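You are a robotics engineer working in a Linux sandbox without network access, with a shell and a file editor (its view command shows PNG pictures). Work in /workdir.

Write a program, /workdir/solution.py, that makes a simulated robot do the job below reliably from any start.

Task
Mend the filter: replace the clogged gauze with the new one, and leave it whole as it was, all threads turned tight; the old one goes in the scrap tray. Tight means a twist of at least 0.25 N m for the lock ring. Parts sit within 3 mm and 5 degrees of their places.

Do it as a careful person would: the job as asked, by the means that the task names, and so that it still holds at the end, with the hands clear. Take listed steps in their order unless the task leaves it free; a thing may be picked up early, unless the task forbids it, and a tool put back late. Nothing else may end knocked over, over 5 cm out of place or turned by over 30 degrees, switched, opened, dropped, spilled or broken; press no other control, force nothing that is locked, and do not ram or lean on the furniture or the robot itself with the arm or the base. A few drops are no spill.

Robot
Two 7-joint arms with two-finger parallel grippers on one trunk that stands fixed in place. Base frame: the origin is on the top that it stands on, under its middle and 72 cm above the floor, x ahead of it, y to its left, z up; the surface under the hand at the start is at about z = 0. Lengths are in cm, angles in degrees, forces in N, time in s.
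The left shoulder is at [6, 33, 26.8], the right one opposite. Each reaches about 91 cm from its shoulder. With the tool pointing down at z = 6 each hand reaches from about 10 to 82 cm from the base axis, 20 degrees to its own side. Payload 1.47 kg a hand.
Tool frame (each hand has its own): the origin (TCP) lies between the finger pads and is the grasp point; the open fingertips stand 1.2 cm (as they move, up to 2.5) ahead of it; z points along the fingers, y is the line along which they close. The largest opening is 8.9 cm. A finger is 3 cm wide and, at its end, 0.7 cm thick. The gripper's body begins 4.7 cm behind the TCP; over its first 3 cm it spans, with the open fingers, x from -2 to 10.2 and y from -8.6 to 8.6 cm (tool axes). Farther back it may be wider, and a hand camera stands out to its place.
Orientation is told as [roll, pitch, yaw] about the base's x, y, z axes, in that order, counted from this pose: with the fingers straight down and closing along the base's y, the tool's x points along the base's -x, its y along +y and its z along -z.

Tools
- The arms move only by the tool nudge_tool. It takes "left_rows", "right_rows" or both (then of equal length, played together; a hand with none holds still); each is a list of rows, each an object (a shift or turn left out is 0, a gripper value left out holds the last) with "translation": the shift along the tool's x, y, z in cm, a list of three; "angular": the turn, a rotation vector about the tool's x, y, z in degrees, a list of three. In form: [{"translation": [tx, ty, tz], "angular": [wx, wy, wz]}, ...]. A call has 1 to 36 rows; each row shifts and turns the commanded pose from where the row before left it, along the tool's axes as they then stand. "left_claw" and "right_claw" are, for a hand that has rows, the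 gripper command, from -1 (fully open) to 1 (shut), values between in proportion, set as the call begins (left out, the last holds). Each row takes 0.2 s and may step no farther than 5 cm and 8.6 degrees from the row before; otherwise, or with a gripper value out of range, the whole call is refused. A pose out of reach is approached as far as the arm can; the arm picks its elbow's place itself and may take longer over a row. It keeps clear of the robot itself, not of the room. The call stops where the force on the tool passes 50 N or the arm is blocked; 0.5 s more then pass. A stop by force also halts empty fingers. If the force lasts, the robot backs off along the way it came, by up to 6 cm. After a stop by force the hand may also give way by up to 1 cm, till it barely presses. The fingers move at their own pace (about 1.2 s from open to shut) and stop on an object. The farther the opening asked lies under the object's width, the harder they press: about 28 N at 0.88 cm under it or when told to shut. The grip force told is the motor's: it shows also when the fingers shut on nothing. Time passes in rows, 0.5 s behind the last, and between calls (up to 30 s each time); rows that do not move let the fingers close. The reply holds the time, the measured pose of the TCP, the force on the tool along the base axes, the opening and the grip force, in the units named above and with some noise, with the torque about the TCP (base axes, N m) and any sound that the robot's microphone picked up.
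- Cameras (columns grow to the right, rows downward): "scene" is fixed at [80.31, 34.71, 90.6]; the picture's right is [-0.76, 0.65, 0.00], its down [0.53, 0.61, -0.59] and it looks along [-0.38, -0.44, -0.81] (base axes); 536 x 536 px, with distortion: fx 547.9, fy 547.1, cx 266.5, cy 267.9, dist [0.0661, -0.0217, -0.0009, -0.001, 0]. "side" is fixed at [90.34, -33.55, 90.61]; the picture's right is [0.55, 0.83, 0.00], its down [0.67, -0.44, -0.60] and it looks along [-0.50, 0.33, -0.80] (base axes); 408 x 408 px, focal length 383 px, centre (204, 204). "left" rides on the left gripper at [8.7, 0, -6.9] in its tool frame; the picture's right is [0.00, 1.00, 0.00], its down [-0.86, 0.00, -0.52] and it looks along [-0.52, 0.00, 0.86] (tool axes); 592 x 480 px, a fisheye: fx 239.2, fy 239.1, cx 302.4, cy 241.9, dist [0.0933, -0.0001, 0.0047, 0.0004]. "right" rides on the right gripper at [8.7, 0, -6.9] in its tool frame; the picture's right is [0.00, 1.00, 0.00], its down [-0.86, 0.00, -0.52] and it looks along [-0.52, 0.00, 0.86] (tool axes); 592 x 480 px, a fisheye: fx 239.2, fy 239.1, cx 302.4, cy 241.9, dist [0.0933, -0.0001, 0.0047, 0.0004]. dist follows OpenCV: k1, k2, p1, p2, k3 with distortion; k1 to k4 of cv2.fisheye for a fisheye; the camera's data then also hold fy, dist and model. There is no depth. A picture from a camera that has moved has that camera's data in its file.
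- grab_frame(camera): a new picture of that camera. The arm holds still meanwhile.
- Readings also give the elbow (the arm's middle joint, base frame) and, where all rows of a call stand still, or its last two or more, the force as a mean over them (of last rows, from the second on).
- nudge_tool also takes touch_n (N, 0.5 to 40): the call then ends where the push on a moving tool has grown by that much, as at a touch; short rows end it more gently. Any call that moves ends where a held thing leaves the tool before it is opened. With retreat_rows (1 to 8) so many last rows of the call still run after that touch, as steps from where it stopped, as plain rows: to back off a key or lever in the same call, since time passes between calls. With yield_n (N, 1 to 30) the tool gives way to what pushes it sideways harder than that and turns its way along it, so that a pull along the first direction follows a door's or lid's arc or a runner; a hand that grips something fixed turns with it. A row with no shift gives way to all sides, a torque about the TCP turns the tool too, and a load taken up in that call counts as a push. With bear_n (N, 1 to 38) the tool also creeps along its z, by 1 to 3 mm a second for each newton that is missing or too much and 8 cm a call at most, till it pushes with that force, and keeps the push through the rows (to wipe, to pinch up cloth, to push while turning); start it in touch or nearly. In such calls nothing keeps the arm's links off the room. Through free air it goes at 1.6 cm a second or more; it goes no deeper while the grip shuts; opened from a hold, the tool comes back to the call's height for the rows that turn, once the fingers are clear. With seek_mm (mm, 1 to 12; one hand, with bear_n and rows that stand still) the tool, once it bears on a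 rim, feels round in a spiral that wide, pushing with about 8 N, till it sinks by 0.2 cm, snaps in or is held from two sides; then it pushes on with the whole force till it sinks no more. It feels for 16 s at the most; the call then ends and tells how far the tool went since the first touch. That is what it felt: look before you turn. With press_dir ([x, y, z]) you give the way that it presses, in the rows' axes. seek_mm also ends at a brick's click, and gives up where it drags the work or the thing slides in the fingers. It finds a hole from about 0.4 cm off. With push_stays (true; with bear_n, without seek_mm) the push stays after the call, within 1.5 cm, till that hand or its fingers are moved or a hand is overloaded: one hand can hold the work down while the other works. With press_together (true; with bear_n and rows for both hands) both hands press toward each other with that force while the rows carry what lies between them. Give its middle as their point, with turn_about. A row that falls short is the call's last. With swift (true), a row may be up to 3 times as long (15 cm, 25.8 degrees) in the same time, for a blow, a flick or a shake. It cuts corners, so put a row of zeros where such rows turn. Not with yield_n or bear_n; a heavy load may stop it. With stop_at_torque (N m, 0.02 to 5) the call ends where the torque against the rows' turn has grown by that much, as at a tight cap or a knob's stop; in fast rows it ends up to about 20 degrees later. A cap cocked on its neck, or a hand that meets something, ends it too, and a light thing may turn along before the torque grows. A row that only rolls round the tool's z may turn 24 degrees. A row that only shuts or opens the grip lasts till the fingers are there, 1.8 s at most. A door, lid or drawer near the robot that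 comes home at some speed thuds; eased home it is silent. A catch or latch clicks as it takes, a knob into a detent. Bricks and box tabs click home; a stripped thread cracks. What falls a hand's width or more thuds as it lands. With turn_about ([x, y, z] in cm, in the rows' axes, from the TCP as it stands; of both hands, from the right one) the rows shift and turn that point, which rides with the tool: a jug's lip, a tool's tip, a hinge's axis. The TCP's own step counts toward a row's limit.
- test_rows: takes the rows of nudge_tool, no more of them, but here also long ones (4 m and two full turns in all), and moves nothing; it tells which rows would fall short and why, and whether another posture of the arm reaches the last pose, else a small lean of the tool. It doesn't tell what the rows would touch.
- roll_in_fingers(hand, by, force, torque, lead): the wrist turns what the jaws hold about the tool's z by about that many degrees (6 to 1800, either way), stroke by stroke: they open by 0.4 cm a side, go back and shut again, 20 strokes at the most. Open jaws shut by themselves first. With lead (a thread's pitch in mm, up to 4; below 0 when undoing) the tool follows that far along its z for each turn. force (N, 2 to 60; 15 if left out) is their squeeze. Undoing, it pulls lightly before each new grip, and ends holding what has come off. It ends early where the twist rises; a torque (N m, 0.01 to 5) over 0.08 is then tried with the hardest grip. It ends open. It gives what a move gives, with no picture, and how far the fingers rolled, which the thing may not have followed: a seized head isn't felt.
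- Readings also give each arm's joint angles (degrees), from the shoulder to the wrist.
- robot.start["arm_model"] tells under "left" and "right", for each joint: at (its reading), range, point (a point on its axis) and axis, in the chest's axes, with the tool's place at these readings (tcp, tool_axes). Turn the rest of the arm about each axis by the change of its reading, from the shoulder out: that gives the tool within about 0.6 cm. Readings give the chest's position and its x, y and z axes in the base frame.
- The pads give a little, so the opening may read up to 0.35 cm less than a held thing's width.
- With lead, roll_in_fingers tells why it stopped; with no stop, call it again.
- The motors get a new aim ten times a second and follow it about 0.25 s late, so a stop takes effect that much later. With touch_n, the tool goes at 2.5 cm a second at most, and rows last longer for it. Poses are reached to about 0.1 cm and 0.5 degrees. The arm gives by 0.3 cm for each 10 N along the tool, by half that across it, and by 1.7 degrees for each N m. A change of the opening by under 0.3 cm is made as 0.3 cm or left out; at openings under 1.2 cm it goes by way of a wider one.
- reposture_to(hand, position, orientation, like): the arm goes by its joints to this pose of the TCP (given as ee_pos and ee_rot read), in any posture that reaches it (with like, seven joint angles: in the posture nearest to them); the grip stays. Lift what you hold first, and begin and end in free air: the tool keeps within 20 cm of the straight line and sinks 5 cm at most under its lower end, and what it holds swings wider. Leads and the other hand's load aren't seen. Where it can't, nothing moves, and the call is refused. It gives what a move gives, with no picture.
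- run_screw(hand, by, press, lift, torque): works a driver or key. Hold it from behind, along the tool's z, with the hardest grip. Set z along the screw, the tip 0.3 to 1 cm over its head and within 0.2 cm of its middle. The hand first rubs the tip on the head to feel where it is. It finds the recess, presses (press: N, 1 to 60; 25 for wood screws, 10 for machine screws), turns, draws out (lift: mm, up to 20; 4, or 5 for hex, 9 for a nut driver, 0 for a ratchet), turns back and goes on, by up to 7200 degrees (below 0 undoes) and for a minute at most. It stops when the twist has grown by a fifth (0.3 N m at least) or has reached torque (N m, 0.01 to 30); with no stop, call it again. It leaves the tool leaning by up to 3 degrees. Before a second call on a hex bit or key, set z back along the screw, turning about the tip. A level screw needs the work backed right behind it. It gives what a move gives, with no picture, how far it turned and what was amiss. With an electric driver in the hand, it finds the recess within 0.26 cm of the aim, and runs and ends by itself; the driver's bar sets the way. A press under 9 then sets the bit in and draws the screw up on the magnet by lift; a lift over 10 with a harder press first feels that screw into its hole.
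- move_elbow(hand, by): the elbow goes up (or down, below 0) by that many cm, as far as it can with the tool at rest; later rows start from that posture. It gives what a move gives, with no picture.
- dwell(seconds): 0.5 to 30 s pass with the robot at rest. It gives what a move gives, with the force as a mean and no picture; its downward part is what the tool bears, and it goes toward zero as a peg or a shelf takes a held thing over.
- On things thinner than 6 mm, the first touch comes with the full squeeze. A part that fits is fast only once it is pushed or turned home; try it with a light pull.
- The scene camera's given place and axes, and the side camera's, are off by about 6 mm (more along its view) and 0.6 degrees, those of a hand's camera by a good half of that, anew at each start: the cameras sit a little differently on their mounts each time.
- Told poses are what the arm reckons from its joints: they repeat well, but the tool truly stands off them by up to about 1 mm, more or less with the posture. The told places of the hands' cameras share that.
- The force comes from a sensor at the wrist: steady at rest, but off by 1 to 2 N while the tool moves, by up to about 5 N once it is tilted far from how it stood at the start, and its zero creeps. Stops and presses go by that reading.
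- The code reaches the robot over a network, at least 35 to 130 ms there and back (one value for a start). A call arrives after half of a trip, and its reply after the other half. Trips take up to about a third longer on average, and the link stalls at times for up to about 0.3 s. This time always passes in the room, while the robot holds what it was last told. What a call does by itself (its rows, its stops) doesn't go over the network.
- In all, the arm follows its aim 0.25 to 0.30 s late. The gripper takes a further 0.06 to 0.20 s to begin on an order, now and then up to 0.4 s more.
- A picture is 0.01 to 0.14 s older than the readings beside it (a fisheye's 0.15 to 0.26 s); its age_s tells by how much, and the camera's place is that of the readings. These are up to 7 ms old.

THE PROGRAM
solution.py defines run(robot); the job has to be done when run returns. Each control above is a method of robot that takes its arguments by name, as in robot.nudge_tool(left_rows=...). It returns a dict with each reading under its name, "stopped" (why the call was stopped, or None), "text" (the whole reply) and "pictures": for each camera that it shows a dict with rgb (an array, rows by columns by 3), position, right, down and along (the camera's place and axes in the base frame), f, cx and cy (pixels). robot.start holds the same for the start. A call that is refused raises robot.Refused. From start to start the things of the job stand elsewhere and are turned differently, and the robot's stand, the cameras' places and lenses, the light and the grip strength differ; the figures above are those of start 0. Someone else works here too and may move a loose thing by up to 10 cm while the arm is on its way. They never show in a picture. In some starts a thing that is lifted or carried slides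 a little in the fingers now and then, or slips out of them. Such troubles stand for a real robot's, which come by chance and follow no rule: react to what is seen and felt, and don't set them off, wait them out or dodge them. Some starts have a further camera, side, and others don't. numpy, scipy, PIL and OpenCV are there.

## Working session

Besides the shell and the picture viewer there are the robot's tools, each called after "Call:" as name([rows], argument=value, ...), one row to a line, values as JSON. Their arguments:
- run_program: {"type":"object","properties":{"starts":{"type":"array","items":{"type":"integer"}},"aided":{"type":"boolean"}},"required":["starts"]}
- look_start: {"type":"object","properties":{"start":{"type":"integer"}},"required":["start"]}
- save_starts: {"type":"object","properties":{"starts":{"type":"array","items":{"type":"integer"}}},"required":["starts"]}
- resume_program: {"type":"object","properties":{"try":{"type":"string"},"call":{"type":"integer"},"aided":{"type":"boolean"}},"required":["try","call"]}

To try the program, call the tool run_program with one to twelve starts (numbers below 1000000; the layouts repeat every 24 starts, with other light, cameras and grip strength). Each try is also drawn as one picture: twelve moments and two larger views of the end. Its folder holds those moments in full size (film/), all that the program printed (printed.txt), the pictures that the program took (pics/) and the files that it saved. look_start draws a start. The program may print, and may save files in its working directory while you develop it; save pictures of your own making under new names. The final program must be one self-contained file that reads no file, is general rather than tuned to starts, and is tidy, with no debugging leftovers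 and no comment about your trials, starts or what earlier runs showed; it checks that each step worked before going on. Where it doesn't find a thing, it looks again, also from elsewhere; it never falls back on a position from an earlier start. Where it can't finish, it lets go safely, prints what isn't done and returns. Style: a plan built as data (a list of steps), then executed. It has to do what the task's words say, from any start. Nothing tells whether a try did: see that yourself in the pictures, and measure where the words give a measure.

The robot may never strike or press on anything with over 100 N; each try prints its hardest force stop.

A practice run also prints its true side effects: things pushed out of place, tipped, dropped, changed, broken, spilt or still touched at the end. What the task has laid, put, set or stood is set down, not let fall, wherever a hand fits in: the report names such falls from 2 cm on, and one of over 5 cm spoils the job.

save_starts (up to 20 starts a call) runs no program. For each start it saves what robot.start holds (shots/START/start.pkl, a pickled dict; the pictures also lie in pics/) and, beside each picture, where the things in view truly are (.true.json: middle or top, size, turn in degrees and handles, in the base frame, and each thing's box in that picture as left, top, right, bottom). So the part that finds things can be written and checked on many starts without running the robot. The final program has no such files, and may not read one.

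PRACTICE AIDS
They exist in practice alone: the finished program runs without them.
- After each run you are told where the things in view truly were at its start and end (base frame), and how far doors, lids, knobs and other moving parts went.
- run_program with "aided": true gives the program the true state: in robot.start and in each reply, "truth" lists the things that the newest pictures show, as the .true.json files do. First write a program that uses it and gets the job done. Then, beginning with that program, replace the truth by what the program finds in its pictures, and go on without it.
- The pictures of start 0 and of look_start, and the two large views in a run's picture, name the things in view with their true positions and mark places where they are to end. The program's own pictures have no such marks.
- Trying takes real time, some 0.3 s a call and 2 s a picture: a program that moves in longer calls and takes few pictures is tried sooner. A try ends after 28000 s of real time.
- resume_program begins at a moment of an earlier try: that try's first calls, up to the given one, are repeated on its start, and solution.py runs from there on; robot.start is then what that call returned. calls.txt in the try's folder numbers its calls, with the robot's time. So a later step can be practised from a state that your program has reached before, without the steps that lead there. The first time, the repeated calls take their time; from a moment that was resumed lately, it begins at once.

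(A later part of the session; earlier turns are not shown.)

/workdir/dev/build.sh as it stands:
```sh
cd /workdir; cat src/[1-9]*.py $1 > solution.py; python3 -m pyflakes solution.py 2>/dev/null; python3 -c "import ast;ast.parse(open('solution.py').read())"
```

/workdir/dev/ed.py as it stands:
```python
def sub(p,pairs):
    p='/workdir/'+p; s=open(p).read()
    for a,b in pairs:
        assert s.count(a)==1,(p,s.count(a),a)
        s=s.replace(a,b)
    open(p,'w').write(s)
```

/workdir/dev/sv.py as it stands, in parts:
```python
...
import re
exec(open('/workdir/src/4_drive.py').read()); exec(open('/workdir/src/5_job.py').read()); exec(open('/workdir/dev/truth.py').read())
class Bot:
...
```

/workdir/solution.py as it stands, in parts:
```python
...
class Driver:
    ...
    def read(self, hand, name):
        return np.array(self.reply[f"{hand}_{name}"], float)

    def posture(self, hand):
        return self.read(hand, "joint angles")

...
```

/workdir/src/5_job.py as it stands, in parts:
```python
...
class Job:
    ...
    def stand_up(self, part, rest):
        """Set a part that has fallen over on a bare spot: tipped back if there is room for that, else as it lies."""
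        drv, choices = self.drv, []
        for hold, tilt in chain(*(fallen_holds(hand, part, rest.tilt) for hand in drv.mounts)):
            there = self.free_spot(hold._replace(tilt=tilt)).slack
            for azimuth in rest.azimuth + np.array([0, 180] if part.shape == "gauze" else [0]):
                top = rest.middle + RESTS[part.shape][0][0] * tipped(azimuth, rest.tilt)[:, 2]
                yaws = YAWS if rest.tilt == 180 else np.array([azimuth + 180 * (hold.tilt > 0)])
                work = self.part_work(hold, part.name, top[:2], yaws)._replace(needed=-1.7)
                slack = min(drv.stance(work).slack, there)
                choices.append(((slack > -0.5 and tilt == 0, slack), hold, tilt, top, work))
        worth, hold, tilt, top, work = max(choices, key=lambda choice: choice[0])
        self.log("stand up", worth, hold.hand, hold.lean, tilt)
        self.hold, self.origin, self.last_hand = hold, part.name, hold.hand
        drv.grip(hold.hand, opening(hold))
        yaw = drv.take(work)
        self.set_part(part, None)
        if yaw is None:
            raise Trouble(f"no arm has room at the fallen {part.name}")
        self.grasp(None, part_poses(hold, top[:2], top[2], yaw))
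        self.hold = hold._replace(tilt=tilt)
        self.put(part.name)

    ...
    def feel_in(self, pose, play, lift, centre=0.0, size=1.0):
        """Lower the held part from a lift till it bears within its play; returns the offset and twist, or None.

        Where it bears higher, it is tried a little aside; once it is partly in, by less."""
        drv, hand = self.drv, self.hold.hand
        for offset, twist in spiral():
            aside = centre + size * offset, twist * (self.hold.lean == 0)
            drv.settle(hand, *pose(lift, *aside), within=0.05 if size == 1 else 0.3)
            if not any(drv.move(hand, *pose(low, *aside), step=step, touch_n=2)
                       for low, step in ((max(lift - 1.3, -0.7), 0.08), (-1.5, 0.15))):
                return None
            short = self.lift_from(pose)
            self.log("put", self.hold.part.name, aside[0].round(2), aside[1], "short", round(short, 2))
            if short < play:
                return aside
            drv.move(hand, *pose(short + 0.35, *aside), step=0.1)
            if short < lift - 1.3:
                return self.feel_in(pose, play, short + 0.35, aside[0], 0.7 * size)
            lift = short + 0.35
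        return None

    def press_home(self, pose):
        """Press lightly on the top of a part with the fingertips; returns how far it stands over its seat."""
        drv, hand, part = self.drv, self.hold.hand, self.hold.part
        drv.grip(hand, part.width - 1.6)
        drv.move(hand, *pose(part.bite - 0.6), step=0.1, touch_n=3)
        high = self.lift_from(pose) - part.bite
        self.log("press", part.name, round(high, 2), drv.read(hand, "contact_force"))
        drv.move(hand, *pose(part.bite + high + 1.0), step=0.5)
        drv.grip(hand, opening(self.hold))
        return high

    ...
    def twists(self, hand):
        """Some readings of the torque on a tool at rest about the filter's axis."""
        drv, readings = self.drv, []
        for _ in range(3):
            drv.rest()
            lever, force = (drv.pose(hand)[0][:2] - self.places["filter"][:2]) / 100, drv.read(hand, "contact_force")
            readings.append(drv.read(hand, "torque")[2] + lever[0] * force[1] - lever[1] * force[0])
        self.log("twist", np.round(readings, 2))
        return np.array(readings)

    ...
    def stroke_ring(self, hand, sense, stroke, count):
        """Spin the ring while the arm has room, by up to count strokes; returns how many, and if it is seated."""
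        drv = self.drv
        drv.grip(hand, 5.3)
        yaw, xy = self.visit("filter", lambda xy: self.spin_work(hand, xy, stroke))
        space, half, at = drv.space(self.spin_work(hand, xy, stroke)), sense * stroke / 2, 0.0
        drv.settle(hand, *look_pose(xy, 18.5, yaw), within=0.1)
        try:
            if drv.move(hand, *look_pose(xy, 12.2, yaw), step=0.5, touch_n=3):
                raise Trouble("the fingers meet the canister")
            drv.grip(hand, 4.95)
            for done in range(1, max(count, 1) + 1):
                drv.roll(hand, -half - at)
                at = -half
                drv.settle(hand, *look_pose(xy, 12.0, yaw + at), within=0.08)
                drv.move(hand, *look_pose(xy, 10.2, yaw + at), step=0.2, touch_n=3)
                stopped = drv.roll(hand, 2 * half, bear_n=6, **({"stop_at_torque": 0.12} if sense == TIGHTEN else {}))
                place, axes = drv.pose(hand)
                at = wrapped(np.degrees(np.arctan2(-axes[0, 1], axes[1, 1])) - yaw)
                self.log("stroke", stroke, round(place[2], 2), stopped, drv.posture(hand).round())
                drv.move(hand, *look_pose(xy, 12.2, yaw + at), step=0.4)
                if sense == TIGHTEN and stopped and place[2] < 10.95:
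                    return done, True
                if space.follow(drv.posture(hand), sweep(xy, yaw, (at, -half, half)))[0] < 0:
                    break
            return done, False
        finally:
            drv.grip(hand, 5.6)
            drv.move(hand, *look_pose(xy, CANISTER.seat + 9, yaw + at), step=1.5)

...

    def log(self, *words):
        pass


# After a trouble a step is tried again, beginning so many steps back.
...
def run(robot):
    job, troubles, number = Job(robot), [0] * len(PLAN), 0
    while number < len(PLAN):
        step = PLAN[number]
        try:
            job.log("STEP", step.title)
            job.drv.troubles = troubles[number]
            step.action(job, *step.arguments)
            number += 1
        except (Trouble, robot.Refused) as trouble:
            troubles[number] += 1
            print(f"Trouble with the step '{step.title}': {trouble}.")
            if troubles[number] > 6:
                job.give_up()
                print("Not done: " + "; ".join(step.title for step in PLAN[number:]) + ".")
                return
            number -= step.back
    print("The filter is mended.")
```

```bash
cd /workdir; rm -rf src_v3; cp -r src src_v3; cat dev/ed.py; cat > /tmp/e.py <<'EOF'
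exec(open('dev/ed.py').read())
sub('src/5_job.py',[
("""        worth, hold, tilt, top, work = max(choices, key=lambda choice: choice[0])
        self.log("stand up", worth, hold.hand, hold.lean, tilt)
""","""        _, hold, tilt, top, work = max(choices, key=lambda choice: choice[0])
"""),
("""            self.log("put", self.hold.part.name, aside[0].round(2), aside[1], "short", round(short, 2))
""",""),
("""        self.log("press", part.name, round(high, 2), drv.read(hand, "contact_force"))
""",""),
("""        self.log("twist", np.round(readings, 2))
""",""),
("""                self.log("stroke", stroke, round(place[2], 2), stopped, drv.posture(hand).round())
""",""),
("""
    def log(self, *words):
        pass
""",""),
("""            job.log("STEP", step.title)
""",""),
])
EOF
python3 /tmp/e.py; sh dev/build.sh; grep -n "log(" solution.py; wc solution.py; awk 'length>120' solution.py | wc -l; tail -50 solution.py
```

```text
def sub(p,pairs):
    p='/workdir/'+p; s=open(p).read()
    for a,b in pairs:
        assert s.count(a)==1,(p,s.count(a),a)
        s=s.replace(a,b)
    open(p,'w').write(s)
354:# Colours as tests on log(green / red), log(green / blue) and log(green), all less the table's.
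403:        log = np.log(cv2.GaussianBlur(self.rgb, (0, 0), 0.8) + 6)
408:        self.shades = np.log(self.rgb + 25)
 1570  9866 80845 solution.py
4

    def stand_clear(self):
        for hand in (self.last_hand, other_hand(self.last_hand)) if self.last_hand else ():
            self.drv.park(hand)

    def give_up(self):
        """Set down what is held, and take the hands away."""
        for action in (self.put_back, self.put_back, self.stand_clear):
            with suppress(Trouble):
                action()


# After a trouble a step is tried again, beginning so many steps back.
Step = namedtuple("Step", "title action arguments back", defaults=((), 0))
PLAN = [
    Step("look over the table", Job.survey),
    Step("learn how the hand cameras sit", Job.calibrate),
    Step("draw the magnet rod and stow it", Job.stow_rod),
    Step("break the lock ring loose", Job.wrench_ring, (LOOSEN,)),
    Step("run the lock ring off", Job.spin_ring, (LOOSEN,)),
    Step("set the canister and ring aside", Job.carry, (CANISTER, "table"), back=1),
    Step("set the flow baffle aside", Job.carry, (BAFFLE, "table")),
    Step("put the clogged gauze in the scrap tray", Job.carry, (OLD_GAUZE, "tray")),
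    Step("fit the new gauze", Job.carry, (NEW_GAUZE, "filter")),
    Step("fit the flow baffle", Job.carry, (BAFFLE, "filter")),
    Step("fit the canister and ring", Job.carry, (CANISTER, "filter")),
    Step("run the lock ring on", Job.spin_ring, (TIGHTEN,)),
    Step("tighten the lock ring", Job.wrench_ring, (TIGHTEN,), back=1),
    Step("fit the magnet rod", Job.carry, (ROD, "filter")),
    Step("take the hands away", Job.stand_clear),
]


def run(robot):
    job, troubles, number = Job(robot), [0] * len(PLAN), 0
    while number < len(PLAN):
        step = PLAN[number]
        try:
            job.drv.troubles = troubles[number]
            step.action(job, *step.arguments)
            number += 1
        except (Trouble, robot.Refused) as trouble:
            troubles[number] += 1
            print(f"Trouble with the step '{step.title}': {trouble}.")
            if troubles[number] > 6:
                job.give_up()
                print("Not done: " + "; ".join(step.title for step in PLAN[number:]) + ".")
                return
            number -= step.back
    print("The filter is mended.")
```

View /workdir/start0/pics/000_scene.png

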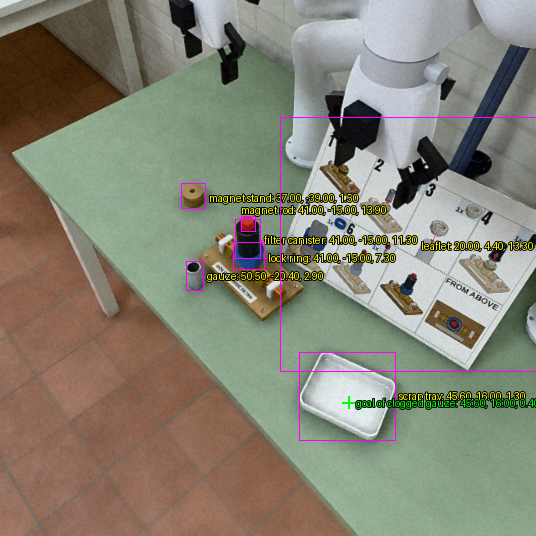

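Call:
run_program(starts=[120,121,122,123,124,125,126,127,128,129,130,131], aided=false)

```text
start 120: the program ran to its end; ended at 836 s after 513 calls; force stops 0; side effects: none; picture: runs/056_start120/film.png
truly, at the start (base frame, cm): gauze middle [50.5, -20.4, 2.9], turned -143.0 degrees; filter canister middle [41.0, -15.0, 11.3], turned 90.0 degrees; magnet rod middle [41.0, -15.0, 13.9], turned 90.0 degrees; lock ring middle [41.0, -15.0, 7.3], turned 90.0 degrees; scrap top [45.6, 16.0, 0.4], turned 111.0 degrees; leaflet middle [20.0, 4.4, 13.3], turned 100.0 degrees; magnet stand middle [37.0, -39.0, 1.5], turned 90.0 degrees; scrap tray middle [45.6, 16.0, 1.3], turned 111.0 degrees
truly, at the end (base frame, cm): gauze middle [41.0, -15.0, 9.9], turned -97.0 degrees; filter canister middle [41.0, -15.1, 11.3], turned -74.0 degrees; magnet rod middle [41.0, -15.1, 13.9], turned -150.0 degrees; lock ring middle [41.0, -15.0, 7.3], turned -45.0 degrees; clogged gauze middle [45.0, 16.0, 3.3], turned 99.0 degrees; scrap top [45.6, 16.0, 0.4], turned 111.0 degrees
The filter is mended.

start 121: the program ran to its end; ended at 1003 s after 621 calls; force stops 0; side effects: none; picture: runs/056_start121/film.png
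truly, at the start (base frame, cm): gauze middle [1.8, 22.9, 2.9], turned 109.0 degrees; filter canister middle [9.0, -15.0, 11.3], turned -90.0 degrees; magnet rod middle [9.0, -15.0, 13.9], turned -90.0 degrees; lock ring middle [9.0, -15.0, 7.3], turned -90.0 degrees; scrap top [15.5, -47.1, 0.4], turned -90.0 degrees; leaflet middle [35.1, -24.2, 13.3], turned -83.0 degrees; magnet stand middle [13.0, 9.0, 1.5], turned -90.0 degrees; scrap tray middle [15.5, -47.1, 1.3], turned -90.0 degrees
truly, at the end (base frame, cm): gauze middle [8.9, -15.0, 9.9], turned -159.0 degrees; filter canister middle [9.0, -14.9, 11.3], turned 91.0 degrees; magnet rod middle [9.1, -14.9, 13.9], turned -61.0 degrees; lock ring middle [9.0, -15.0, 7.3], turned -111.0 degrees; clogged gauze middle [14.7, -47.2, 3.3], turned 150.0 degrees; scrap top [15.5, -47.1, 0.4], turned -90.0 degrees; scrap tray middle [15.5, -47.1, 1.3], turned -90.0 degrees
The filter is mended.

start 122: the program ran to its end; ended at 862 s after 548 calls; force stops 0; side effects: none; picture: runs/056_start122/film.png
truly, at the start (base frame, cm): gauze middle [39.7, -47.0, 2.9], turned -76.0 degrees; filter canister middle [41.0, -15.0, 11.3], turned 90.0 degrees; magnet rod middle [41.0, -15.0, 13.9], turned 90.0 degrees; lock ring middle [41.0, -15.0, 7.3], turned 90.0 degrees; scrap top [42.7, 12.5, 0.4], turned 117.0 degrees; leaflet middle [20.9, 0.8, 13.3], turned 95.0 degrees; scrap tray middle [42.7, 12.5, 1.3], turned 117.0 degrees; magnet stand middle [37.0, -39.0, 1.5], turned 90.0 degrees
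truly, at the end (base frame, cm): gauze middle [41.0, -15.0, 9.9], turned 36.0 degrees; filter canister middle [41.0, -15.0, 11.3], turned -10.0 degrees; magnet rod middle [41.1, -15.0, 13.9], turned -54.0 degrees; lock ring middle [41.0, -15.0, 7.3], turned 18.0 degrees; clogged gauze middle [42.3, 12.1, 3.3], turned 93.0 degrees; scrap top [42.7, 12.5, 0.4], turned 117.0 degrees
The filter is mended.

start 123: the program ran to its end; ended at 896 s after 511 calls; force stops 0; side effects: none; picture: runs/056_start123/film.png
truly, at the start (base frame, cm): gauze middle [30.5, -31.3, 2.9], turned 86.0 degrees; filter canister middle [21.0, -15.0, 11.3], turned 90.0 degrees; magnet rod middle [21.0, -15.0, 13.9], turned 90.0 degrees; lock ring middle [21.0, -15.0, 7.3], turned 90.0 degrees; scrap top [16.9, 11.7, 0.4], turned 94.0 degrees; scrap tray middle [16.9, 11.7, 1.3], turned 94.0 degrees; magnet stand middle [17.0, -39.0, 1.5], turned 90.0 degrees
truly, at the end (base frame, cm): gauze middle [21.0, -15.0, 9.9], turned -4.0 degrees; filter canister middle [21.0, -14.9, 11.3], turned -166.0 degrees; magnet rod middle [21.0, -14.9, 13.9], turned 89.0 degrees; lock ring middle [21.0, -15.0, 7.3], turned -166.0 degrees; clogged gauze middle [16.1, 12.0, 3.3], turned 90.0 degrees; scrap top [16.9, 11.7, 0.4], turned 94.0 degrees
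The filter is mended.

start 124: the program ran to its end; ended at 1300 s after 788 calls; force stops 0; side effects: none; picture: runs/056_start124/film.png
truly, at the start (base frame, cm): gauze middle [34.3, 9.5, 2.9], turned -62.0 degrees; filter canister middle [21.0, 25.0, 11.3], turned 90.0 degrees; magnet rod middle [21.0, 25.0, 13.9], turned 90.0 degrees; lock ring middle [21.0, 25.0, 7.3], turned 90.0 degrees; scrap top [21.6, 52.0, 0.4], turned 83.0 degrees; scrap tray middle [21.6, 52.0, 1.3], turned 83.0 degrees; magnet stand middle [17.0, 1.0, 1.5], turned 90.0 degrees
truly, at the end (base frame, cm): gauze middle [21.0, 25.0, 9.9], turned -100.0 degrees; flow baffle middle [21.1, 25.0, 13.0], turned 106.0 degrees; filter canister middle [21.0, 25.0, 11.3], turned 137.0 degrees; magnet rod middle [21.0, 25.0, 13.9], turned 90.0 degrees; lock ring middle [21.0, 25.0, 7.3], turned 103.0 degrees; clogged gauze middle [21.1, 52.0, 3.3], turned -116.0 degrees; scrap top [21.6, 52.0, 0.4], turned 83.0 degrees
Trouble with the step 'set the canister and ring aside': the canister does not come free.
The filter is mended.

start 125: the program ran to its end; ended at 947 s after 611 calls; force stops 0; side effects: none; picture: runs/056_start125/film.png
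truly, at the start (base frame, cm): gauze middle [16.5, -10.2, 2.9], turned 75.0 degrees; filter canister middle [9.0, -15.0, 11.3], turned -90.0 degrees; magnet rod middle [9.0, -15.0, 13.9], turned -90.0 degrees; lock ring middle [9.0, -15.0, 7.3], turned -90.0 degrees; scrap top [5.8, -49.8, 0.4], turned -96.0 degrees; leaflet middle [35.7, -26.4, 13.3], turned -101.0 degrees; magnet stand middle [13.0, 9.0, 1.5], turned -90.0 degrees
truly, at the end (base frame, cm): gauze middle [9.0, -15.0, 9.9], turned 91.0 degrees; filter canister middle [9.0, -15.0, 11.3], turned -83.0 degrees; magnet rod middle [9.0, -15.0, 13.9], turned -103.0 degrees; lock ring middle [9.0, -15.0, 7.3], turned 85.0 degrees; clogged gauze middle [6.0, -50.0, 3.3], turned 169.0 degrees; scrap top [5.8, -49.8, 0.4], turned -96.0 degrees; scrap tray middle [5.8, -49.8, 1.3], turned -96.0 degrees
The filter is mended.

start 126: the program ran to its end; ended at 839 s after 504 calls; force stops 0; side effects: none; picture: runs/056_start126/film.png
truly, at the start (base frame, cm): gauze middle [33.1, -25.9, 2.9], turned -55.0 degrees; filter canister middle [41.0, -15.0, 11.3], turned 90.0 degrees; magnet rod middle [41.0, -15.0, 13.9], turned 90.0 degrees; lock ring middle [41.0, -15.0, 7.3], turned 90.0 degrees; scrap top [38.6, 12.6, 0.4], turned 112.0 degrees; scrap tray middle [38.6, 12.6, 1.3], turned 112.0 degrees; leaflet middle [18.6, 4.2, 13.3], turned 92.0 degrees; magnet stand middle [37.0, -39.0, 1.5], turned 90.0 degrees
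truly, at the end (base frame, cm): gauze middle [41.0, -15.0, 9.9], turned -62.0 degrees; flow baffle middle [41.0, -15.0, 13.0], turned 90.0 degrees; filter canister middle [41.1, -15.0, 11.3], turned -51.0 degrees; magnet rod middle [41.0, -15.0, 13.9], turned -54.0 degrees; lock ring middle [41.0, -15.0, 7.3], turned -54.0 degrees; clogged gauze middle [38.1, 12.9, 3.3], turned 90.0 degrees; scrap top [38.6, 12.6, 0.4], turned 112.0 degrees
The filter is mended.

start 127: the program ran to its end; ended at 829 s after 493 calls; force stops 0; side effects: none; picture: runs/056_start127/film.png
truly, at the start (base frame, cm): gauze middle [13.3, -3.6, 2.9], turned -60.0 degrees; filter canister middle [16.0, 10.0, 11.3], turned 90.0 degrees; magnet rod middle [16.0, 10.0, 13.9], turned 90.0 degrees; lock ring middle [16.0, 10.0, 7.3], turned 90.0 degrees; scrap top [21.5, 33.7, 0.4], turned 104.0 degrees; scrap tray middle [21.5, 33.7, 1.3], turned 104.0 degrees
truly, at the end (base frame, cm): gauze middle [16.0, 10.0, 9.9], turned 57.0 degrees; filter canister middle [16.0, 9.9, 11.3], turned -100.0 degrees; magnet rod middle [16.0, 9.9, 13.9], turned -165.0 degrees; lock ring middle [16.0, 10.0, 7.3], turned -87.0 degrees; clogged gauze middle [21.1, 34.0, 3.3], turned 151.0 degrees; scrap top [21.5, 33.7, 0.4], turned 104.0 degrees
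The filter is mended.

start 128: the program ran to its end; ended at 1015 s after 645 calls; force stops 0; side effects: none; picture: runs/056_start128/film.png
truly, at the start (base frame, cm): gauze middle [9.0, 19.6, 2.9], turned -135.0 degrees; filter canister middle [9.0, -15.0, 11.3], turned -90.0 degrees; magnet rod middle [9.0, -15.0, 13.9], turned -90.0 degrees; lock ring middle [9.0, -15.0, 7.3], turned -90.0 degrees; scrap top [5.8, -52.8, 0.4], turned -73.0 degrees; leaflet middle [32.6, -29.2, 13.3], turned -82.0 degrees
truly, at the end (base frame, cm): gauze middle [9.0, -15.0, 9.9], turned -57.0 degrees; filter canister middle [8.9, -15.0, 11.3], turned -87.0 degrees; magnet rod middle [8.9, -15.0, 13.9], turned -111.0 degrees; lock ring middle [9.0, -15.0, 7.3], turned 84.0 degrees; clogged gauze middle [6.1, -52.9, 3.3], turned 90.0 degrees; scrap top [5.8, -52.8, 0.4], turned -73.0 degrees; scrap tray middle [5.8, -52.8, 1.3], turned -73.0 degrees
The filter is mended.

start 129: the program ran to its end; ended at 813 s after 489 calls; force stops 0; side effects: none; picture: runs/056_start129/film.png
truly, at the start (base frame, cm): gauze middle [42.5, -46.1, 2.9], turned 109.0 degrees; filter canister middle [41.0, -15.0, 11.3], turned 90.0 degrees; magnet rod middle [41.0, -15.0, 13.9], turned 90.0 degrees; lock ring middle [41.0, -15.0, 7.3], turned 90.0 degrees; scrap top [45.8, 9.1, 0.4], turned 100.0 degrees; leaflet middle [20.1, -1.4, 13.3], turned 85.0 degrees; scrap tray middle [45.8, 9.1, 1.3], turned 100.0 degrees; magnet stand middle [37.0, -39.0, 1.5], turned 90.0 degrees
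truly, at the end (base frame, cm): gauze middle [41.0, -15.0, 9.9], turned 94.0 degrees; filter canister middle [41.0, -15.0, 11.3], turned 40.0 degrees; magnet rod middle [41.1, -15.1, 13.9], turned -61.0 degrees; lock ring middle [41.0, -15.0, 7.3], turned 23.0 degrees; clogged gauze middle [46.0, 9.1, 3.3], turned 90.0 degrees; scrap top [45.8, 9.1, 0.4], turned 100.0 degrees
The filter is mended.

start 130: the program ran to its end; ended at 811 s after 477 calls; force stops 0; side effects: none; picture: runs/056_start130/film.png
truly, at the start (base frame, cm): gauze middle [39.0, -29.1, 2.9], turned 138.0 degrees; filter canister middle [41.0, -15.0, 11.3], turned 90.0 degrees; magnet rod middle [41.0, -15.0, 13.9], turned 90.0 degrees; lock ring middle [41.0, -15.0, 7.3], turned 90.0 degrees; scrap top [43.2, 11.5, 0.4], turned 62.0 degrees; magnet stand middle [37.0, -39.0, 1.5], turned 90.0 degrees; leaflet middle [23.0, 7.6, 13.3], turned 90.0 degrees; scrap tray middle [43.2, 11.5, 1.3], turned 62.0 degrees
truly, at the end (base frame, cm): gauze middle [41.0, -14.9, 9.9], turned 122.0 degrees; flow baffle middle [41.0, -15.0, 13.0], turned 45.0 degrees; filter canister middle [41.0, -15.0, 11.3], turned 43.0 degrees; magnet rod middle [41.0, -15.0, 13.9], turned -59.0 degrees; lock ring middle [41.0, -15.0, 7.3], turned 50.0 degrees; clogged gauze middle [42.0, 12.0, 3.3], turned 94.0 degrees; scrap top [43.2, 11.5, 0.4], turned 62.0 degrees
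The filter is mended.

start 131: the program ran to its end; ended at 861 s after 501 calls; force stops 0; side effects: none; picture: runs/056_start131/film.png
truly, at the start (base frame, cm): gauze middle [37.0, -37.7, 2.9], turned 18.0 degrees; filter canister middle [41.0, -5.0, 11.3], turned 90.0 degrees; magnet rod middle [41.0, -5.0, 13.9], turned 90.0 degrees; lock ring middle [41.0, -5.0, 7.3], turned 90.0 degrees; scrap top [47.5, 28.9, 0.4], turned 92.0 degrees; magnet stand middle [37.0, -29.0, 1.5], turned 90.0 degrees; leaflet middle [23.8, 26.8, 13.3], turned 94.0 degrees
truly, at the end (base frame, cm): gauze middle [41.0, -5.0, 9.9], turned 168.0 degrees; filter canister middle [41.1, -5.0, 11.3], turned 100.0 degrees; magnet rod middle [41.1, -5.0, 13.9], turned -70.0 degrees; lock ring middle [41.0, -5.0, 7.3], turned 103.0 degrees; clogged gauze middle [47.0, 29.1, 3.3], turned -180.0 degrees; scrap top [47.5, 28.9, 0.4], turned 92.0 degrees
Trouble with the step 'set the canister and ring aside': the part has slipped from the right hand.
The filter is mended.
```

View /workdir/runs/056_start131/film.png

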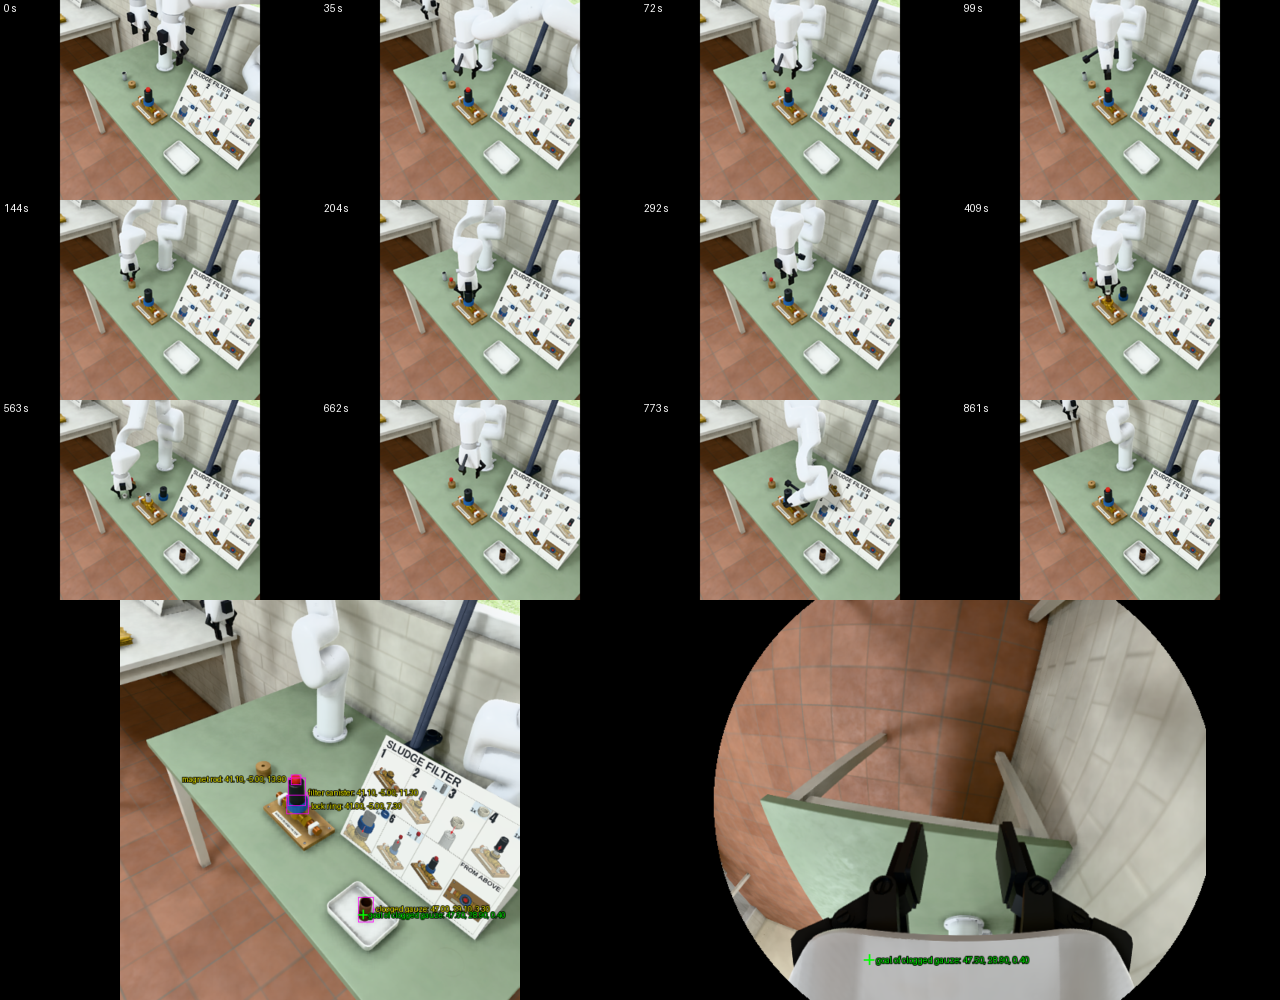

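View /workdir/runs/056_start124/film.png

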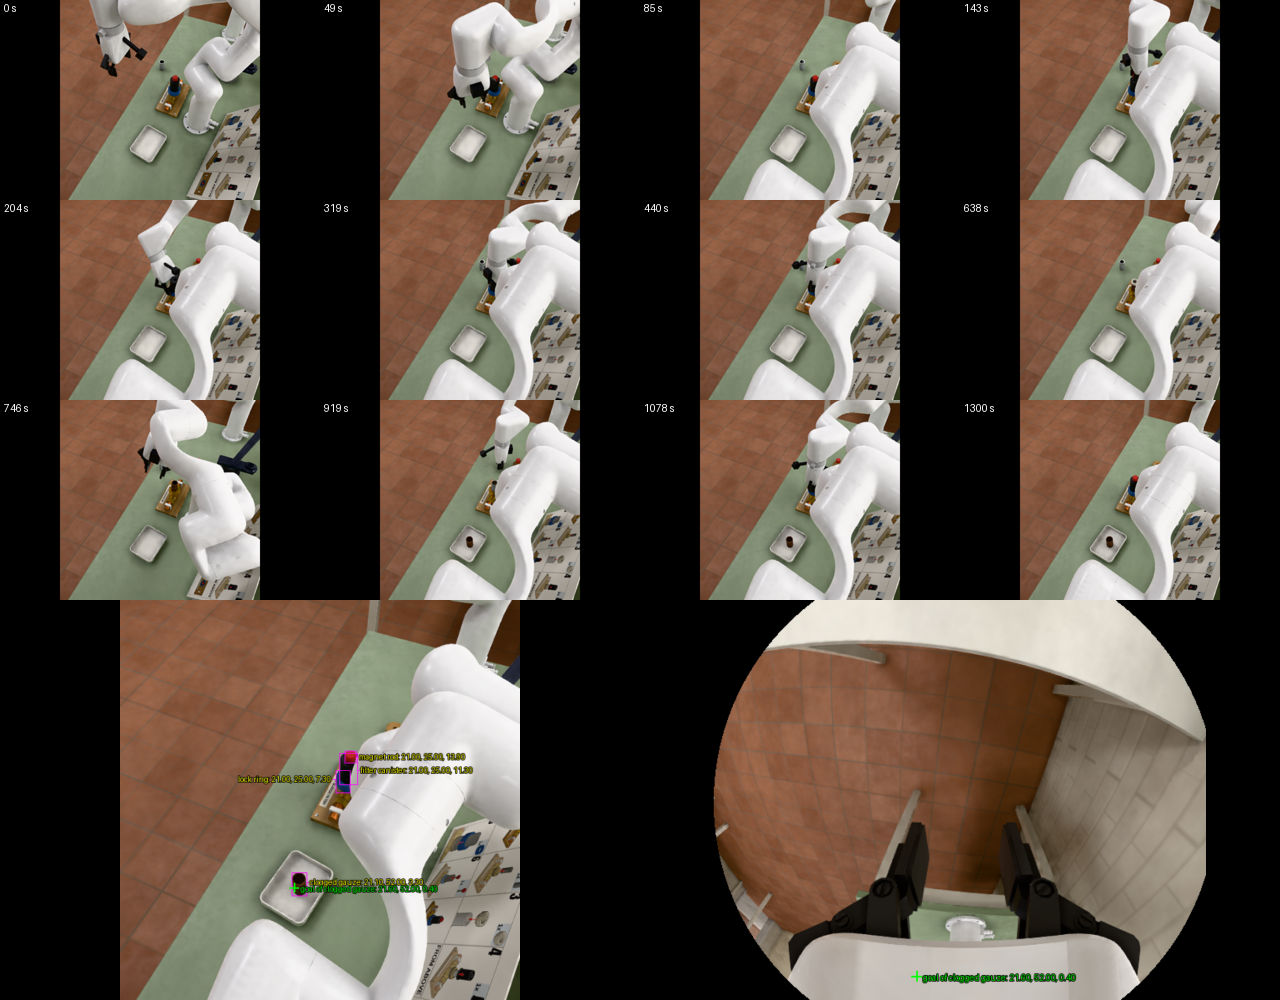

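```bash
cd /workdir; cmp solution.py runs/056_start131/solution.py && echo same; cp solution.py dev/good_056.py; ls runs/056_start131 runs/056_start131/film; cat runs/056_start131/printed.txt; sed -n 120,215p runs/056_start131/calls.txt | cut -c1-220
```

```text
same
runs/056_start131:
calls.txt
film
film.png
pics
printed.txt
solution.py

runs/056_start131/film:
00_0s.png
01_35s.png
02_72s.png
03_99s.png
04_144s.png
05_204s.png
06_292s.png
07_409s.png
08_563s.png
09_662s.png
10_773s.png
11_861s.png
Trouble with the step 'set the canister and ring aside': the part has slipped from the right hand.
The filter is mended.
120 195.3 s nudge_tool
121 196.4 s dwell
122 199.8 s nudge_tool
123 201.1 s nudge_tool
124 204.4 s nudge_tool
125 205.2 s nudge_tool
126 206.3 s dwell
127 207.2 s nudge_tool
128 208.3 s dwell
129 210.7 s nudge_tool
130 216.5 s nudge_tool
131 217.9 s nudge_tool
132 223.7 s nudge_tool
133 224.6 s nudge_tool
134 225.7 s dwell
135 227.9 s nudge_tool
136 233.7 s nudge_tool
137 235.0 s nudge_tool
138 240.8 s nudge_tool
139 241.7 s nudge_tool
140 242.8 s dwell
141 243.6 s nudge_tool
142 244.7 s dwell
143 246.7 s nudge_tool
144 252.6 s nudge_tool
145 253.8 s nudge_tool
146 259.7 s nudge_tool
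147 260.6 s nudge_tool
148 261.6 s dwell
149 263.6 s nudge_tool
150 269.9 s nudge_tool
151 271.2 s nudge_tool
152 277.1 s nudge_tool
153 277.9 s nudge_tool
154 279.0 s dwell
155 280.8 s nudge_tool
156 286.6 s nudge_tool
157 288.0 s nudge_tool
158 289.3 s nudge_tool
159 291.8 s nudge_tool
160 293.4 s nudge_tool
161 295.5 s reposture_to
162 296.6 s dwell
163 296.7 s grab_frame
164 297.8 s nudge_tool
165 298.9 s nudge_tool
166 300.0 s dwell
167 302.4 s nudge_tool
168 303.3 s nudge_tool
169 304.4 s dwell
170 305.2 s nudge_tool
171 306.3 s dwell
172 308.5 s nudge_tool
173 311.9 s nudge_tool
174 314.2 s nudge_tool
175 315.6 s nudge_tool
176 317.9 s nudge_tool
177 318.9 s nudge_tool
178 319.9 s nudge_tool
179 321.4 s reposture_to
180 322.5 s dwell
181 322.6 s grab_frame
182 324.0 s nudge_tool
183 326.8 s reposture_to
184 327.9 s dwell
185 328.0 s grab_frame
186 329.1 s nudge_tool
187 330.2 s nudge_tool
188 331.3 s dwell
189 333.7 s nudge_tool
190 334.6 s nudge_tool
191 335.6 s dwell
192 337.8 s nudge_tool
193 341.3 s nudge_tool
194 345.5 s nudge_tool
195 346.6 s nudge_tool
196 347.7 s dwell
197 347.8 s grab_frame
198 351.4 s reposture_to
199 352.5 s dwell
200 352.6 s grab_frame
201 353.6 s nudge_tool
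202 357.7 s nudge_tool
203 358.5 s nudge_tool
204 359.6 s dwell
205 363.7 s nudge_tool
206 365.8 s nudge_tool
207 367.7 s nudge_tool
208 369.9 s nudge_tool
209 371.1 s nudge_tool
210 372.1 s nudge_tool
211 373.2 s dwell
212 373.3 s grab_frame
213 375.2 s nudge_tool
214 376.7 s reposture_to
215 377.8 s dwell
```

Call:
run_program(starts=[132,133,134,135,136,137,138,139,140,141,142,143], aided=false)

```text
start 132: the program ran to its end; ended at 1001 s after 599 calls; force stops 0; side effects: none; picture: runs/057_start132/film.png
truly, at the start (base frame, cm): gauze middle [21.0, -4.9, 2.9], turned -67.0 degrees; filter canister middle [16.0, 20.0, 11.3], turned 90.0 degrees; magnet rod middle [16.0, 20.0, 13.9], turned 90.0 degrees; lock ring middle [16.0, 20.0, 7.3], turned 90.0 degrees; scrap top [18.4, 45.7, 0.4], turned 72.0 degrees; magnet stand middle [12.0, -4.0, 1.5], turned 90.0 degrees; scrap tray middle [18.4, 45.7, 1.3], turned 72.0 degrees
truly, at the end (base frame, cm): gauze middle [16.1, 20.0, 9.9], turned -142.0 degrees; flow baffle middle [16.0, 20.0, 13.0], turned 0.0 degrees; filter canister middle [16.1, 20.0, 11.3], turned 89.0 degrees; magnet rod middle [16.0, 20.1, 13.9], turned 93.0 degrees; lock ring middle [16.0, 20.0, 7.3], turned -151.0 degrees; clogged gauze middle [17.9, 46.0, 3.3], turned 170.0 degrees; scrap top [18.4, 45.7, 0.4], turned 72.0 degrees
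Trouble with the step 'fit the flow baffle': the flow baffle is not in the fingers.
Trouble with the step 'fit the flow baffle': the spot for the flow baffle is not as it was thought to be.
The filter is mended.

start 133: the program ran to its end; ended at 886 s after 544 calls; force stops 0; side effects: none; picture: runs/057_start133/film.png
truly, at the start (base frame, cm): gauze middle [14.5, 4.4, 2.9], turned 113.0 degrees; filter canister middle [16.0, 20.0, 11.3], turned 90.0 degrees; magnet rod middle [16.0, 20.0, 13.9], turned 90.0 degrees; lock ring middle [16.0, 20.0, 7.3], turned 90.0 degrees; scrap top [12.4, 51.6, 0.4], turned 92.0 degrees; scrap tray middle [12.4, 51.6, 1.3], turned 92.0 degrees
truly, at the end (base frame, cm): gauze middle [15.9, 20.0, 9.9], turned -112.0 degrees; filter canister middle [16.0, 20.1, 11.3], turned -20.0 degrees; magnet rod middle [16.0, 20.0, 13.9], turned 105.0 degrees; lock ring middle [16.0, 20.0, 7.3], turned 91.0 degrees; clogged gauze middle [12.0, 51.9, 3.3], turned 121.0 degrees; scrap top [12.4, 51.6, 0.4], turned 92.0 degrees; scrap tray middle [12.4, 51.6, 1.3], turned 92.0 degrees
The filter is mended.

start 134: the program ran to its end; ended at 1089 s after 688 calls; force stops 0; side effects: none; picture: runs/057_start134/film.png
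truly, at the start (base frame, cm): gauze middle [21.9, -28.6, 2.9], turned -142.0 degrees; filter canister middle [11.0, 15.0, 11.3], turned 90.0 degrees; magnet rod middle [11.0, 15.0, 13.9], turned 90.0 degrees; lock ring middle [11.0, 15.0, 7.3], turned 90.0 degrees; scrap top [9.1, 50.0, 0.4], turned 60.0 degrees
truly, at the end (base frame, cm): gauze middle [11.0, 15.1, 9.9], turned 128.0 degrees; filter canister middle [11.0, 15.1, 11.3], turned -92.0 degrees; magnet rod middle [11.0, 15.0, 13.9], turned -91.0 degrees; lock ring middle [11.0, 15.0, 7.3], turned 72.0 degrees; scrap top [9.1, 50.0, 0.4], turned 60.0 degrees; scrap tray middle [9.1, 50.0, 1.3], turned 60.0 degrees
The filter is mended.

start 135: the program ran to its end; ended at 1014 s after 654 calls; force stops 0; side effects: none; picture: runs/057_start135/film.png
truly, at the start (base frame, cm): gauze middle [6.2, 5.7, 2.9], turned 1.0 degrees; filter canister middle [9.0, -15.0, 11.3], turned -90.0 degrees; magnet rod middle [9.0, -15.0, 13.9], turned -90.0 degrees; lock ring middle [9.0, -15.0, 7.3], turned -90.0 degrees; scrap top [2.2, -51.1, 0.4], turned -114.0 degrees; leaflet middle [32.5, -48.8, 13.3], turned -86.0 degrees
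truly, at the end (base frame, cm): gauze middle [9.0, -14.9, 9.9], turned -14.0 degrees; filter canister middle [9.1, -14.9, 11.3], turned -90.0 degrees; magnet rod middle [9.0, -14.9, 13.9], turned -52.0 degrees; lock ring middle [9.0, -15.0, 7.3], turned 75.0 degrees; clogged gauze middle [2.0, -51.1, 3.3], turned 98.0 degrees; scrap top [2.2, -51.1, 0.4], turned -114.0 degrees; leaflet middle [32.5, -48.8, 13.3], turned -86.0 degrees; scrap tray middle [2.2, -51.1, 1.3], turned -114.0 degrees
The filter is mended.

start 136: the program ran to its end; ended at 907 s after 563 calls; force stops 0; side effects: none; picture: runs/057_start136/film.png
truly, at the start (base frame, cm): gauze middle [54.0, -56.5, 2.9], turned 173.0 degrees; filter canister middle [41.0, -15.0, 11.3], turned 90.0 degrees; magnet rod middle [41.0, -15.0, 13.9], turned 90.0 degrees; lock ring middle [41.0, -15.0, 7.3], turned 90.0 degrees; scrap top [43.5, 9.3, 0.4], turned 94.0 degrees; magnet stand middle [37.0, -39.0, 1.5], turned 90.0 degrees; leaflet middle [19.9, 1.2, 13.3], turned 103.0 degrees; scrap tray middle [43.5, 9.3, 1.3], turned 94.0 degrees
truly, at the end (base frame, cm): gauze middle [40.9, -15.0, 9.9], turned -120.0 degrees; flow baffle middle [40.9, -15.0, 13.0], turned 8.0 degrees; filter canister middle [40.9, -15.0, 11.3], turned -12.0 degrees; magnet rod middle [40.9, -15.0, 13.9], turned -61.0 degrees; lock ring middle [41.0, -15.0, 7.3], turned -14.0 degrees; clogged gauze middle [43.1, 9.0, 3.3], turned 155.0 degrees; scrap top [43.5, 9.3, 0.4], turned 94.0 degrees
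Trouble with the step 'set the flow baffle aside': the part has slipped from the right hand.
Trouble with the step 'put the clogged gauze in the scrap tray': the part has slipped from the right hand.
The filter is mended.

start 137: the program ran to its end; ended at 1007 s after 625 calls; force stops 0; side effects: none; picture: runs/057_start137/film.png
truly, at the start (base frame, cm): gauze middle [4.2, 49.7, 2.9], turned 86.0 degrees; filter canister middle [9.0, 15.0, 11.3], turned -90.0 degrees; magnet rod middle [9.0, 15.0, 13.9], turned -90.0 degrees; lock ring middle [9.0, 15.0, 7.3], turned -90.0 degrees; scrap top [2.7, -16.7, 0.4], turned -125.0 degrees; leaflet middle [38.3, -2.2, 13.3], turned -107.0 degrees; magnet stand middle [13.0, 39.0, 1.5], turned -90.0 degrees
truly, at the end (base frame, cm): gauze middle [9.0, 15.0, 9.9], turned -34.0 degrees; flow baffle middle [9.0, 15.0, 13.0], turned -93.0 degrees; filter canister middle [9.1, 15.0, 11.3], turned -109.0 degrees; magnet rod middle [9.0, 15.0, 13.9], turned 10.0 degrees; lock ring middle [9.0, 15.0, 7.3], turned 73.0 degrees; clogged gauze middle [3.0, -16.0, 3.3], turned -13.0 degrees; scrap top [2.7, -16.7, 0.4], turned -125.0 degrees
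Trouble with the step 'draw the magnet rod and stow it': the magnet rod does not go in.
The filter is mended.

start 138: the program ran to its end; ended at 829 s after 516 calls; force stops 0; side effects: none; picture: runs/057_start138/film.png
truly, at the start (base frame, cm): gauze middle [34.2, -22.5, 2.9], turned -5.0 degrees; filter canister middle [41.0, -5.0, 11.3], turned 90.0 degrees; magnet rod middle [41.0, -5.0, 13.9], turned 90.0 degrees; lock ring middle [41.0, -5.0, 7.3], turned 90.0 degrees; scrap top [50.3, 32.0, 0.4], turned 85.0 degrees; leaflet middle [23.0, 23.9, 13.3], turned 88.0 degrees; magnet stand middle [37.0, -29.0, 1.5], turned 90.0 degrees; scrap tray middle [50.3, 32.0, 1.3], turned 85.0 degrees
truly, at the end (base frame, cm): gauze middle [41.0, -5.0, 9.9], turned -65.0 degrees; filter canister middle [41.0, -5.1, 11.3], turned 148.0 degrees; magnet rod middle [40.9, -5.0, 13.9], turned -167.0 degrees; lock ring middle [41.0, -5.0, 7.3], turned 138.0 degrees; clogged gauze middle [48.8, 32.2, 3.3], turned -180.0 degrees; scrap top [50.3, 32.0, 0.4], turned 85.0 degrees
The filter is mended.

start 139: the program ran to its end; ended at 1064 s after 676 calls; force stops 0; side effects: none; picture: runs/057_start139/film.png
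truly, at the start (base frame, cm): gauze middle [1.7, 8.6, 2.9], turned 93.0 degrees; filter canister middle [9.0, -15.0, 11.3], turned -90.0 degrees; magnet rod middle [9.0, -15.0, 13.9], turned -90.0 degrees; lock ring middle [9.0, -15.0, 7.3], turned -90.0 degrees; scrap top [4.6, -48.8, 0.4], turned -118.0 degrees; leaflet middle [31.9, -32.4, 13.3], turned -77.0 degrees
truly, at the end (base frame, cm): gauze middle [9.0, -15.0, 9.9], turned 128.0 degrees; flow baffle middle [9.0, -15.0, 13.0], turned -89.0 degrees; filter canister middle [9.0, -15.0, 11.3], turned 104.0 degrees; magnet rod middle [8.9, -15.1, 13.9], turned -54.0 degrees; lock ring middle [9.0, -15.0, 7.3], turned -66.0 degrees; clogged gauze middle [4.9, -49.2, 3.3], turned 96.0 degrees; scrap top [4.6, -48.8, 0.4], turned -118.0 degrees; scrap tray middle [4.6, -48.8, 1.3], turned -118.0 degrees
Trouble with the step 'fit the flow baffle': the flow baffle is not in the fingers.
Trouble with the step 'fit the flow baffle': the spot for the flow baffle is not as it was thought to be.
The filter is mended.

start 140: the program ran to its end; ended at 913 s after 548 calls; force stops 0; side effects: none; picture: runs/057_start140/film.png
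truly, at the start (base frame, cm): gauze middle [22.1, -3.3, 2.9], turned -66.0 degrees; filter canister middle [11.0, 10.0, 11.3], turned 90.0 degrees; magnet rod middle [11.0, 10.0, 13.9], turned 90.0 degrees; lock ring middle [11.0, 10.0, 7.3], turned 90.0 degrees; scrap top [11.2, 49.0, 0.4], turned 96.0 degrees; scrap tray middle [11.2, 49.0, 1.3], turned 96.0 degrees
truly, at the end (base frame, cm): gauze middle [11.1, 10.0, 9.9], turned -66.0 degrees; filter canister middle [11.0, 10.1, 11.3], turned 90.0 degrees; magnet rod middle [11.1, 10.0, 13.9], turned 91.0 degrees; lock ring middle [11.0, 10.0, 7.3], turned 125.0 degrees; clogged gauze middle [11.0, 49.0, 3.3], turned -160.0 degrees; scrap top [11.2, 49.0, 0.4], turned 96.0 degrees; scrap tray middle [11.2, 49.0, 1.3], turned 96.0 degrees
The filter is mended.

start 141: the program ran to its end; ended at 1012 s after 602 calls; force stops 0; side effects: none; picture: runs/057_start141/film.png
truly, at the start (base frame, cm): gauze middle [3.4, -16.8, 2.9], turned 86.0 degrees; filter canister middle [6.0, 15.0, 11.3], turned 90.0 degrees; magnet rod middle [6.0, 15.0, 13.9], turned 90.0 degrees; lock ring middle [6.0, 15.0, 7.3], turned 90.0 degrees; scrap top [1.0, 50.0, 0.4], turned 103.0 degrees
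truly, at the end (base frame, cm): gauze middle [6.0, 15.0, 9.9], turned 116.0 degrees; filter canister middle [6.0, 15.1, 11.3], turned 107.0 degrees; magnet rod middle [6.0, 15.0, 13.9], turned 97.0 degrees; lock ring middle [6.0, 15.0, 7.3], turned -158.0 degrees; clogged gauze middle [1.0, 50.0, 3.3], turned -77.0 degrees; scrap top [1.0, 50.0, 0.4], turned 103.0 degrees; scrap tray middle [1.0, 50.0, 1.3], turned 103.0 degrees
The filter is mended.

start 142: the program ran to its end; ended at 1738 s after 1139 calls; force stops 0; side effects: none; picture: runs/057_start142/film.png
truly, at the start (base frame, cm): gauze middle [30.0, 4.1, 2.9], turned -32.0 degrees; filter canister middle [16.0, 20.0, 11.3], turned 90.0 degrees; magnet rod middle [16.0, 20.0, 13.9], turned 90.0 degrees; lock ring middle [16.0, 20.0, 7.3], turned 90.0 degrees; scrap top [20.8, 41.4, 0.4], turned 97.0 degrees; magnet stand middle [12.0, -4.0, 1.5], turned 90.0 degrees
truly, at the end (base frame, cm): gauze middle [16.0, 20.0, 9.9], turned 118.0 degrees; flow baffle middle [16.0, 20.0, 13.0], turned 62.0 degrees; filter canister middle [16.1, 20.0, 11.3], turned 90.0 degrees; magnet rod middle [16.0, 20.0, 13.9], turned -7.0 degrees; lock ring middle [16.0, 20.0, 7.3], turned -150.0 degrees; clogged gauze middle [21.0, 41.0, 3.3], turned 154.0 degrees; scrap top [20.8, 41.4, 0.4], turned 97.0 degrees
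Trouble with the step 'set the flow baffle aside': the part has slipped from the right hand.
Trouble with the step 'set the flow baffle aside': the flow baffle is not seen upright where it was put.
Trouble with the step 'set the flow baffle aside': the flow baffle is not found.
Trouble with the step 'fit the magnet rod': the magnet rod does not go in.
The filter is mended.

start 143: the program ran to its end; ended at 875 s after 557 calls; force stops 0; side effects: none; picture: runs/057_start143/film.png
truly, at the start (base frame, cm): gauze middle [24.4, -0.1, 2.9], turned -1.0 degrees; filter canister middle [16.0, 20.0, 11.3], turned 90.0 degrees; magnet rod middle [16.0, 20.0, 13.9], turned 90.0 degrees; lock ring middle [16.0, 20.0, 7.3], turned 90.0 degrees; scrap top [17.4, 47.1, 0.4], turned 72.0 degrees; scrap tray middle [17.4, 47.1, 1.3], turned 72.0 degrees
truly, at the end (base frame, cm): gauze middle [16.0, 19.9, 9.9], turned -77.0 degrees; flow baffle middle [16.0, 20.0, 13.0], turned 90.0 degrees; filter canister middle [16.0, 20.1, 11.3], turned -49.0 degrees; magnet rod middle [16.0, 20.1, 13.9], turned 91.0 degrees; lock ring middle [16.0, 20.0, 7.3], turned 81.0 degrees; clogged gauze middle [17.0, 47.0, 3.3], turned -75.0 degrees; scrap top [17.4, 47.1, 0.4], turned 72.0 degrees
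The filter is mended.
```

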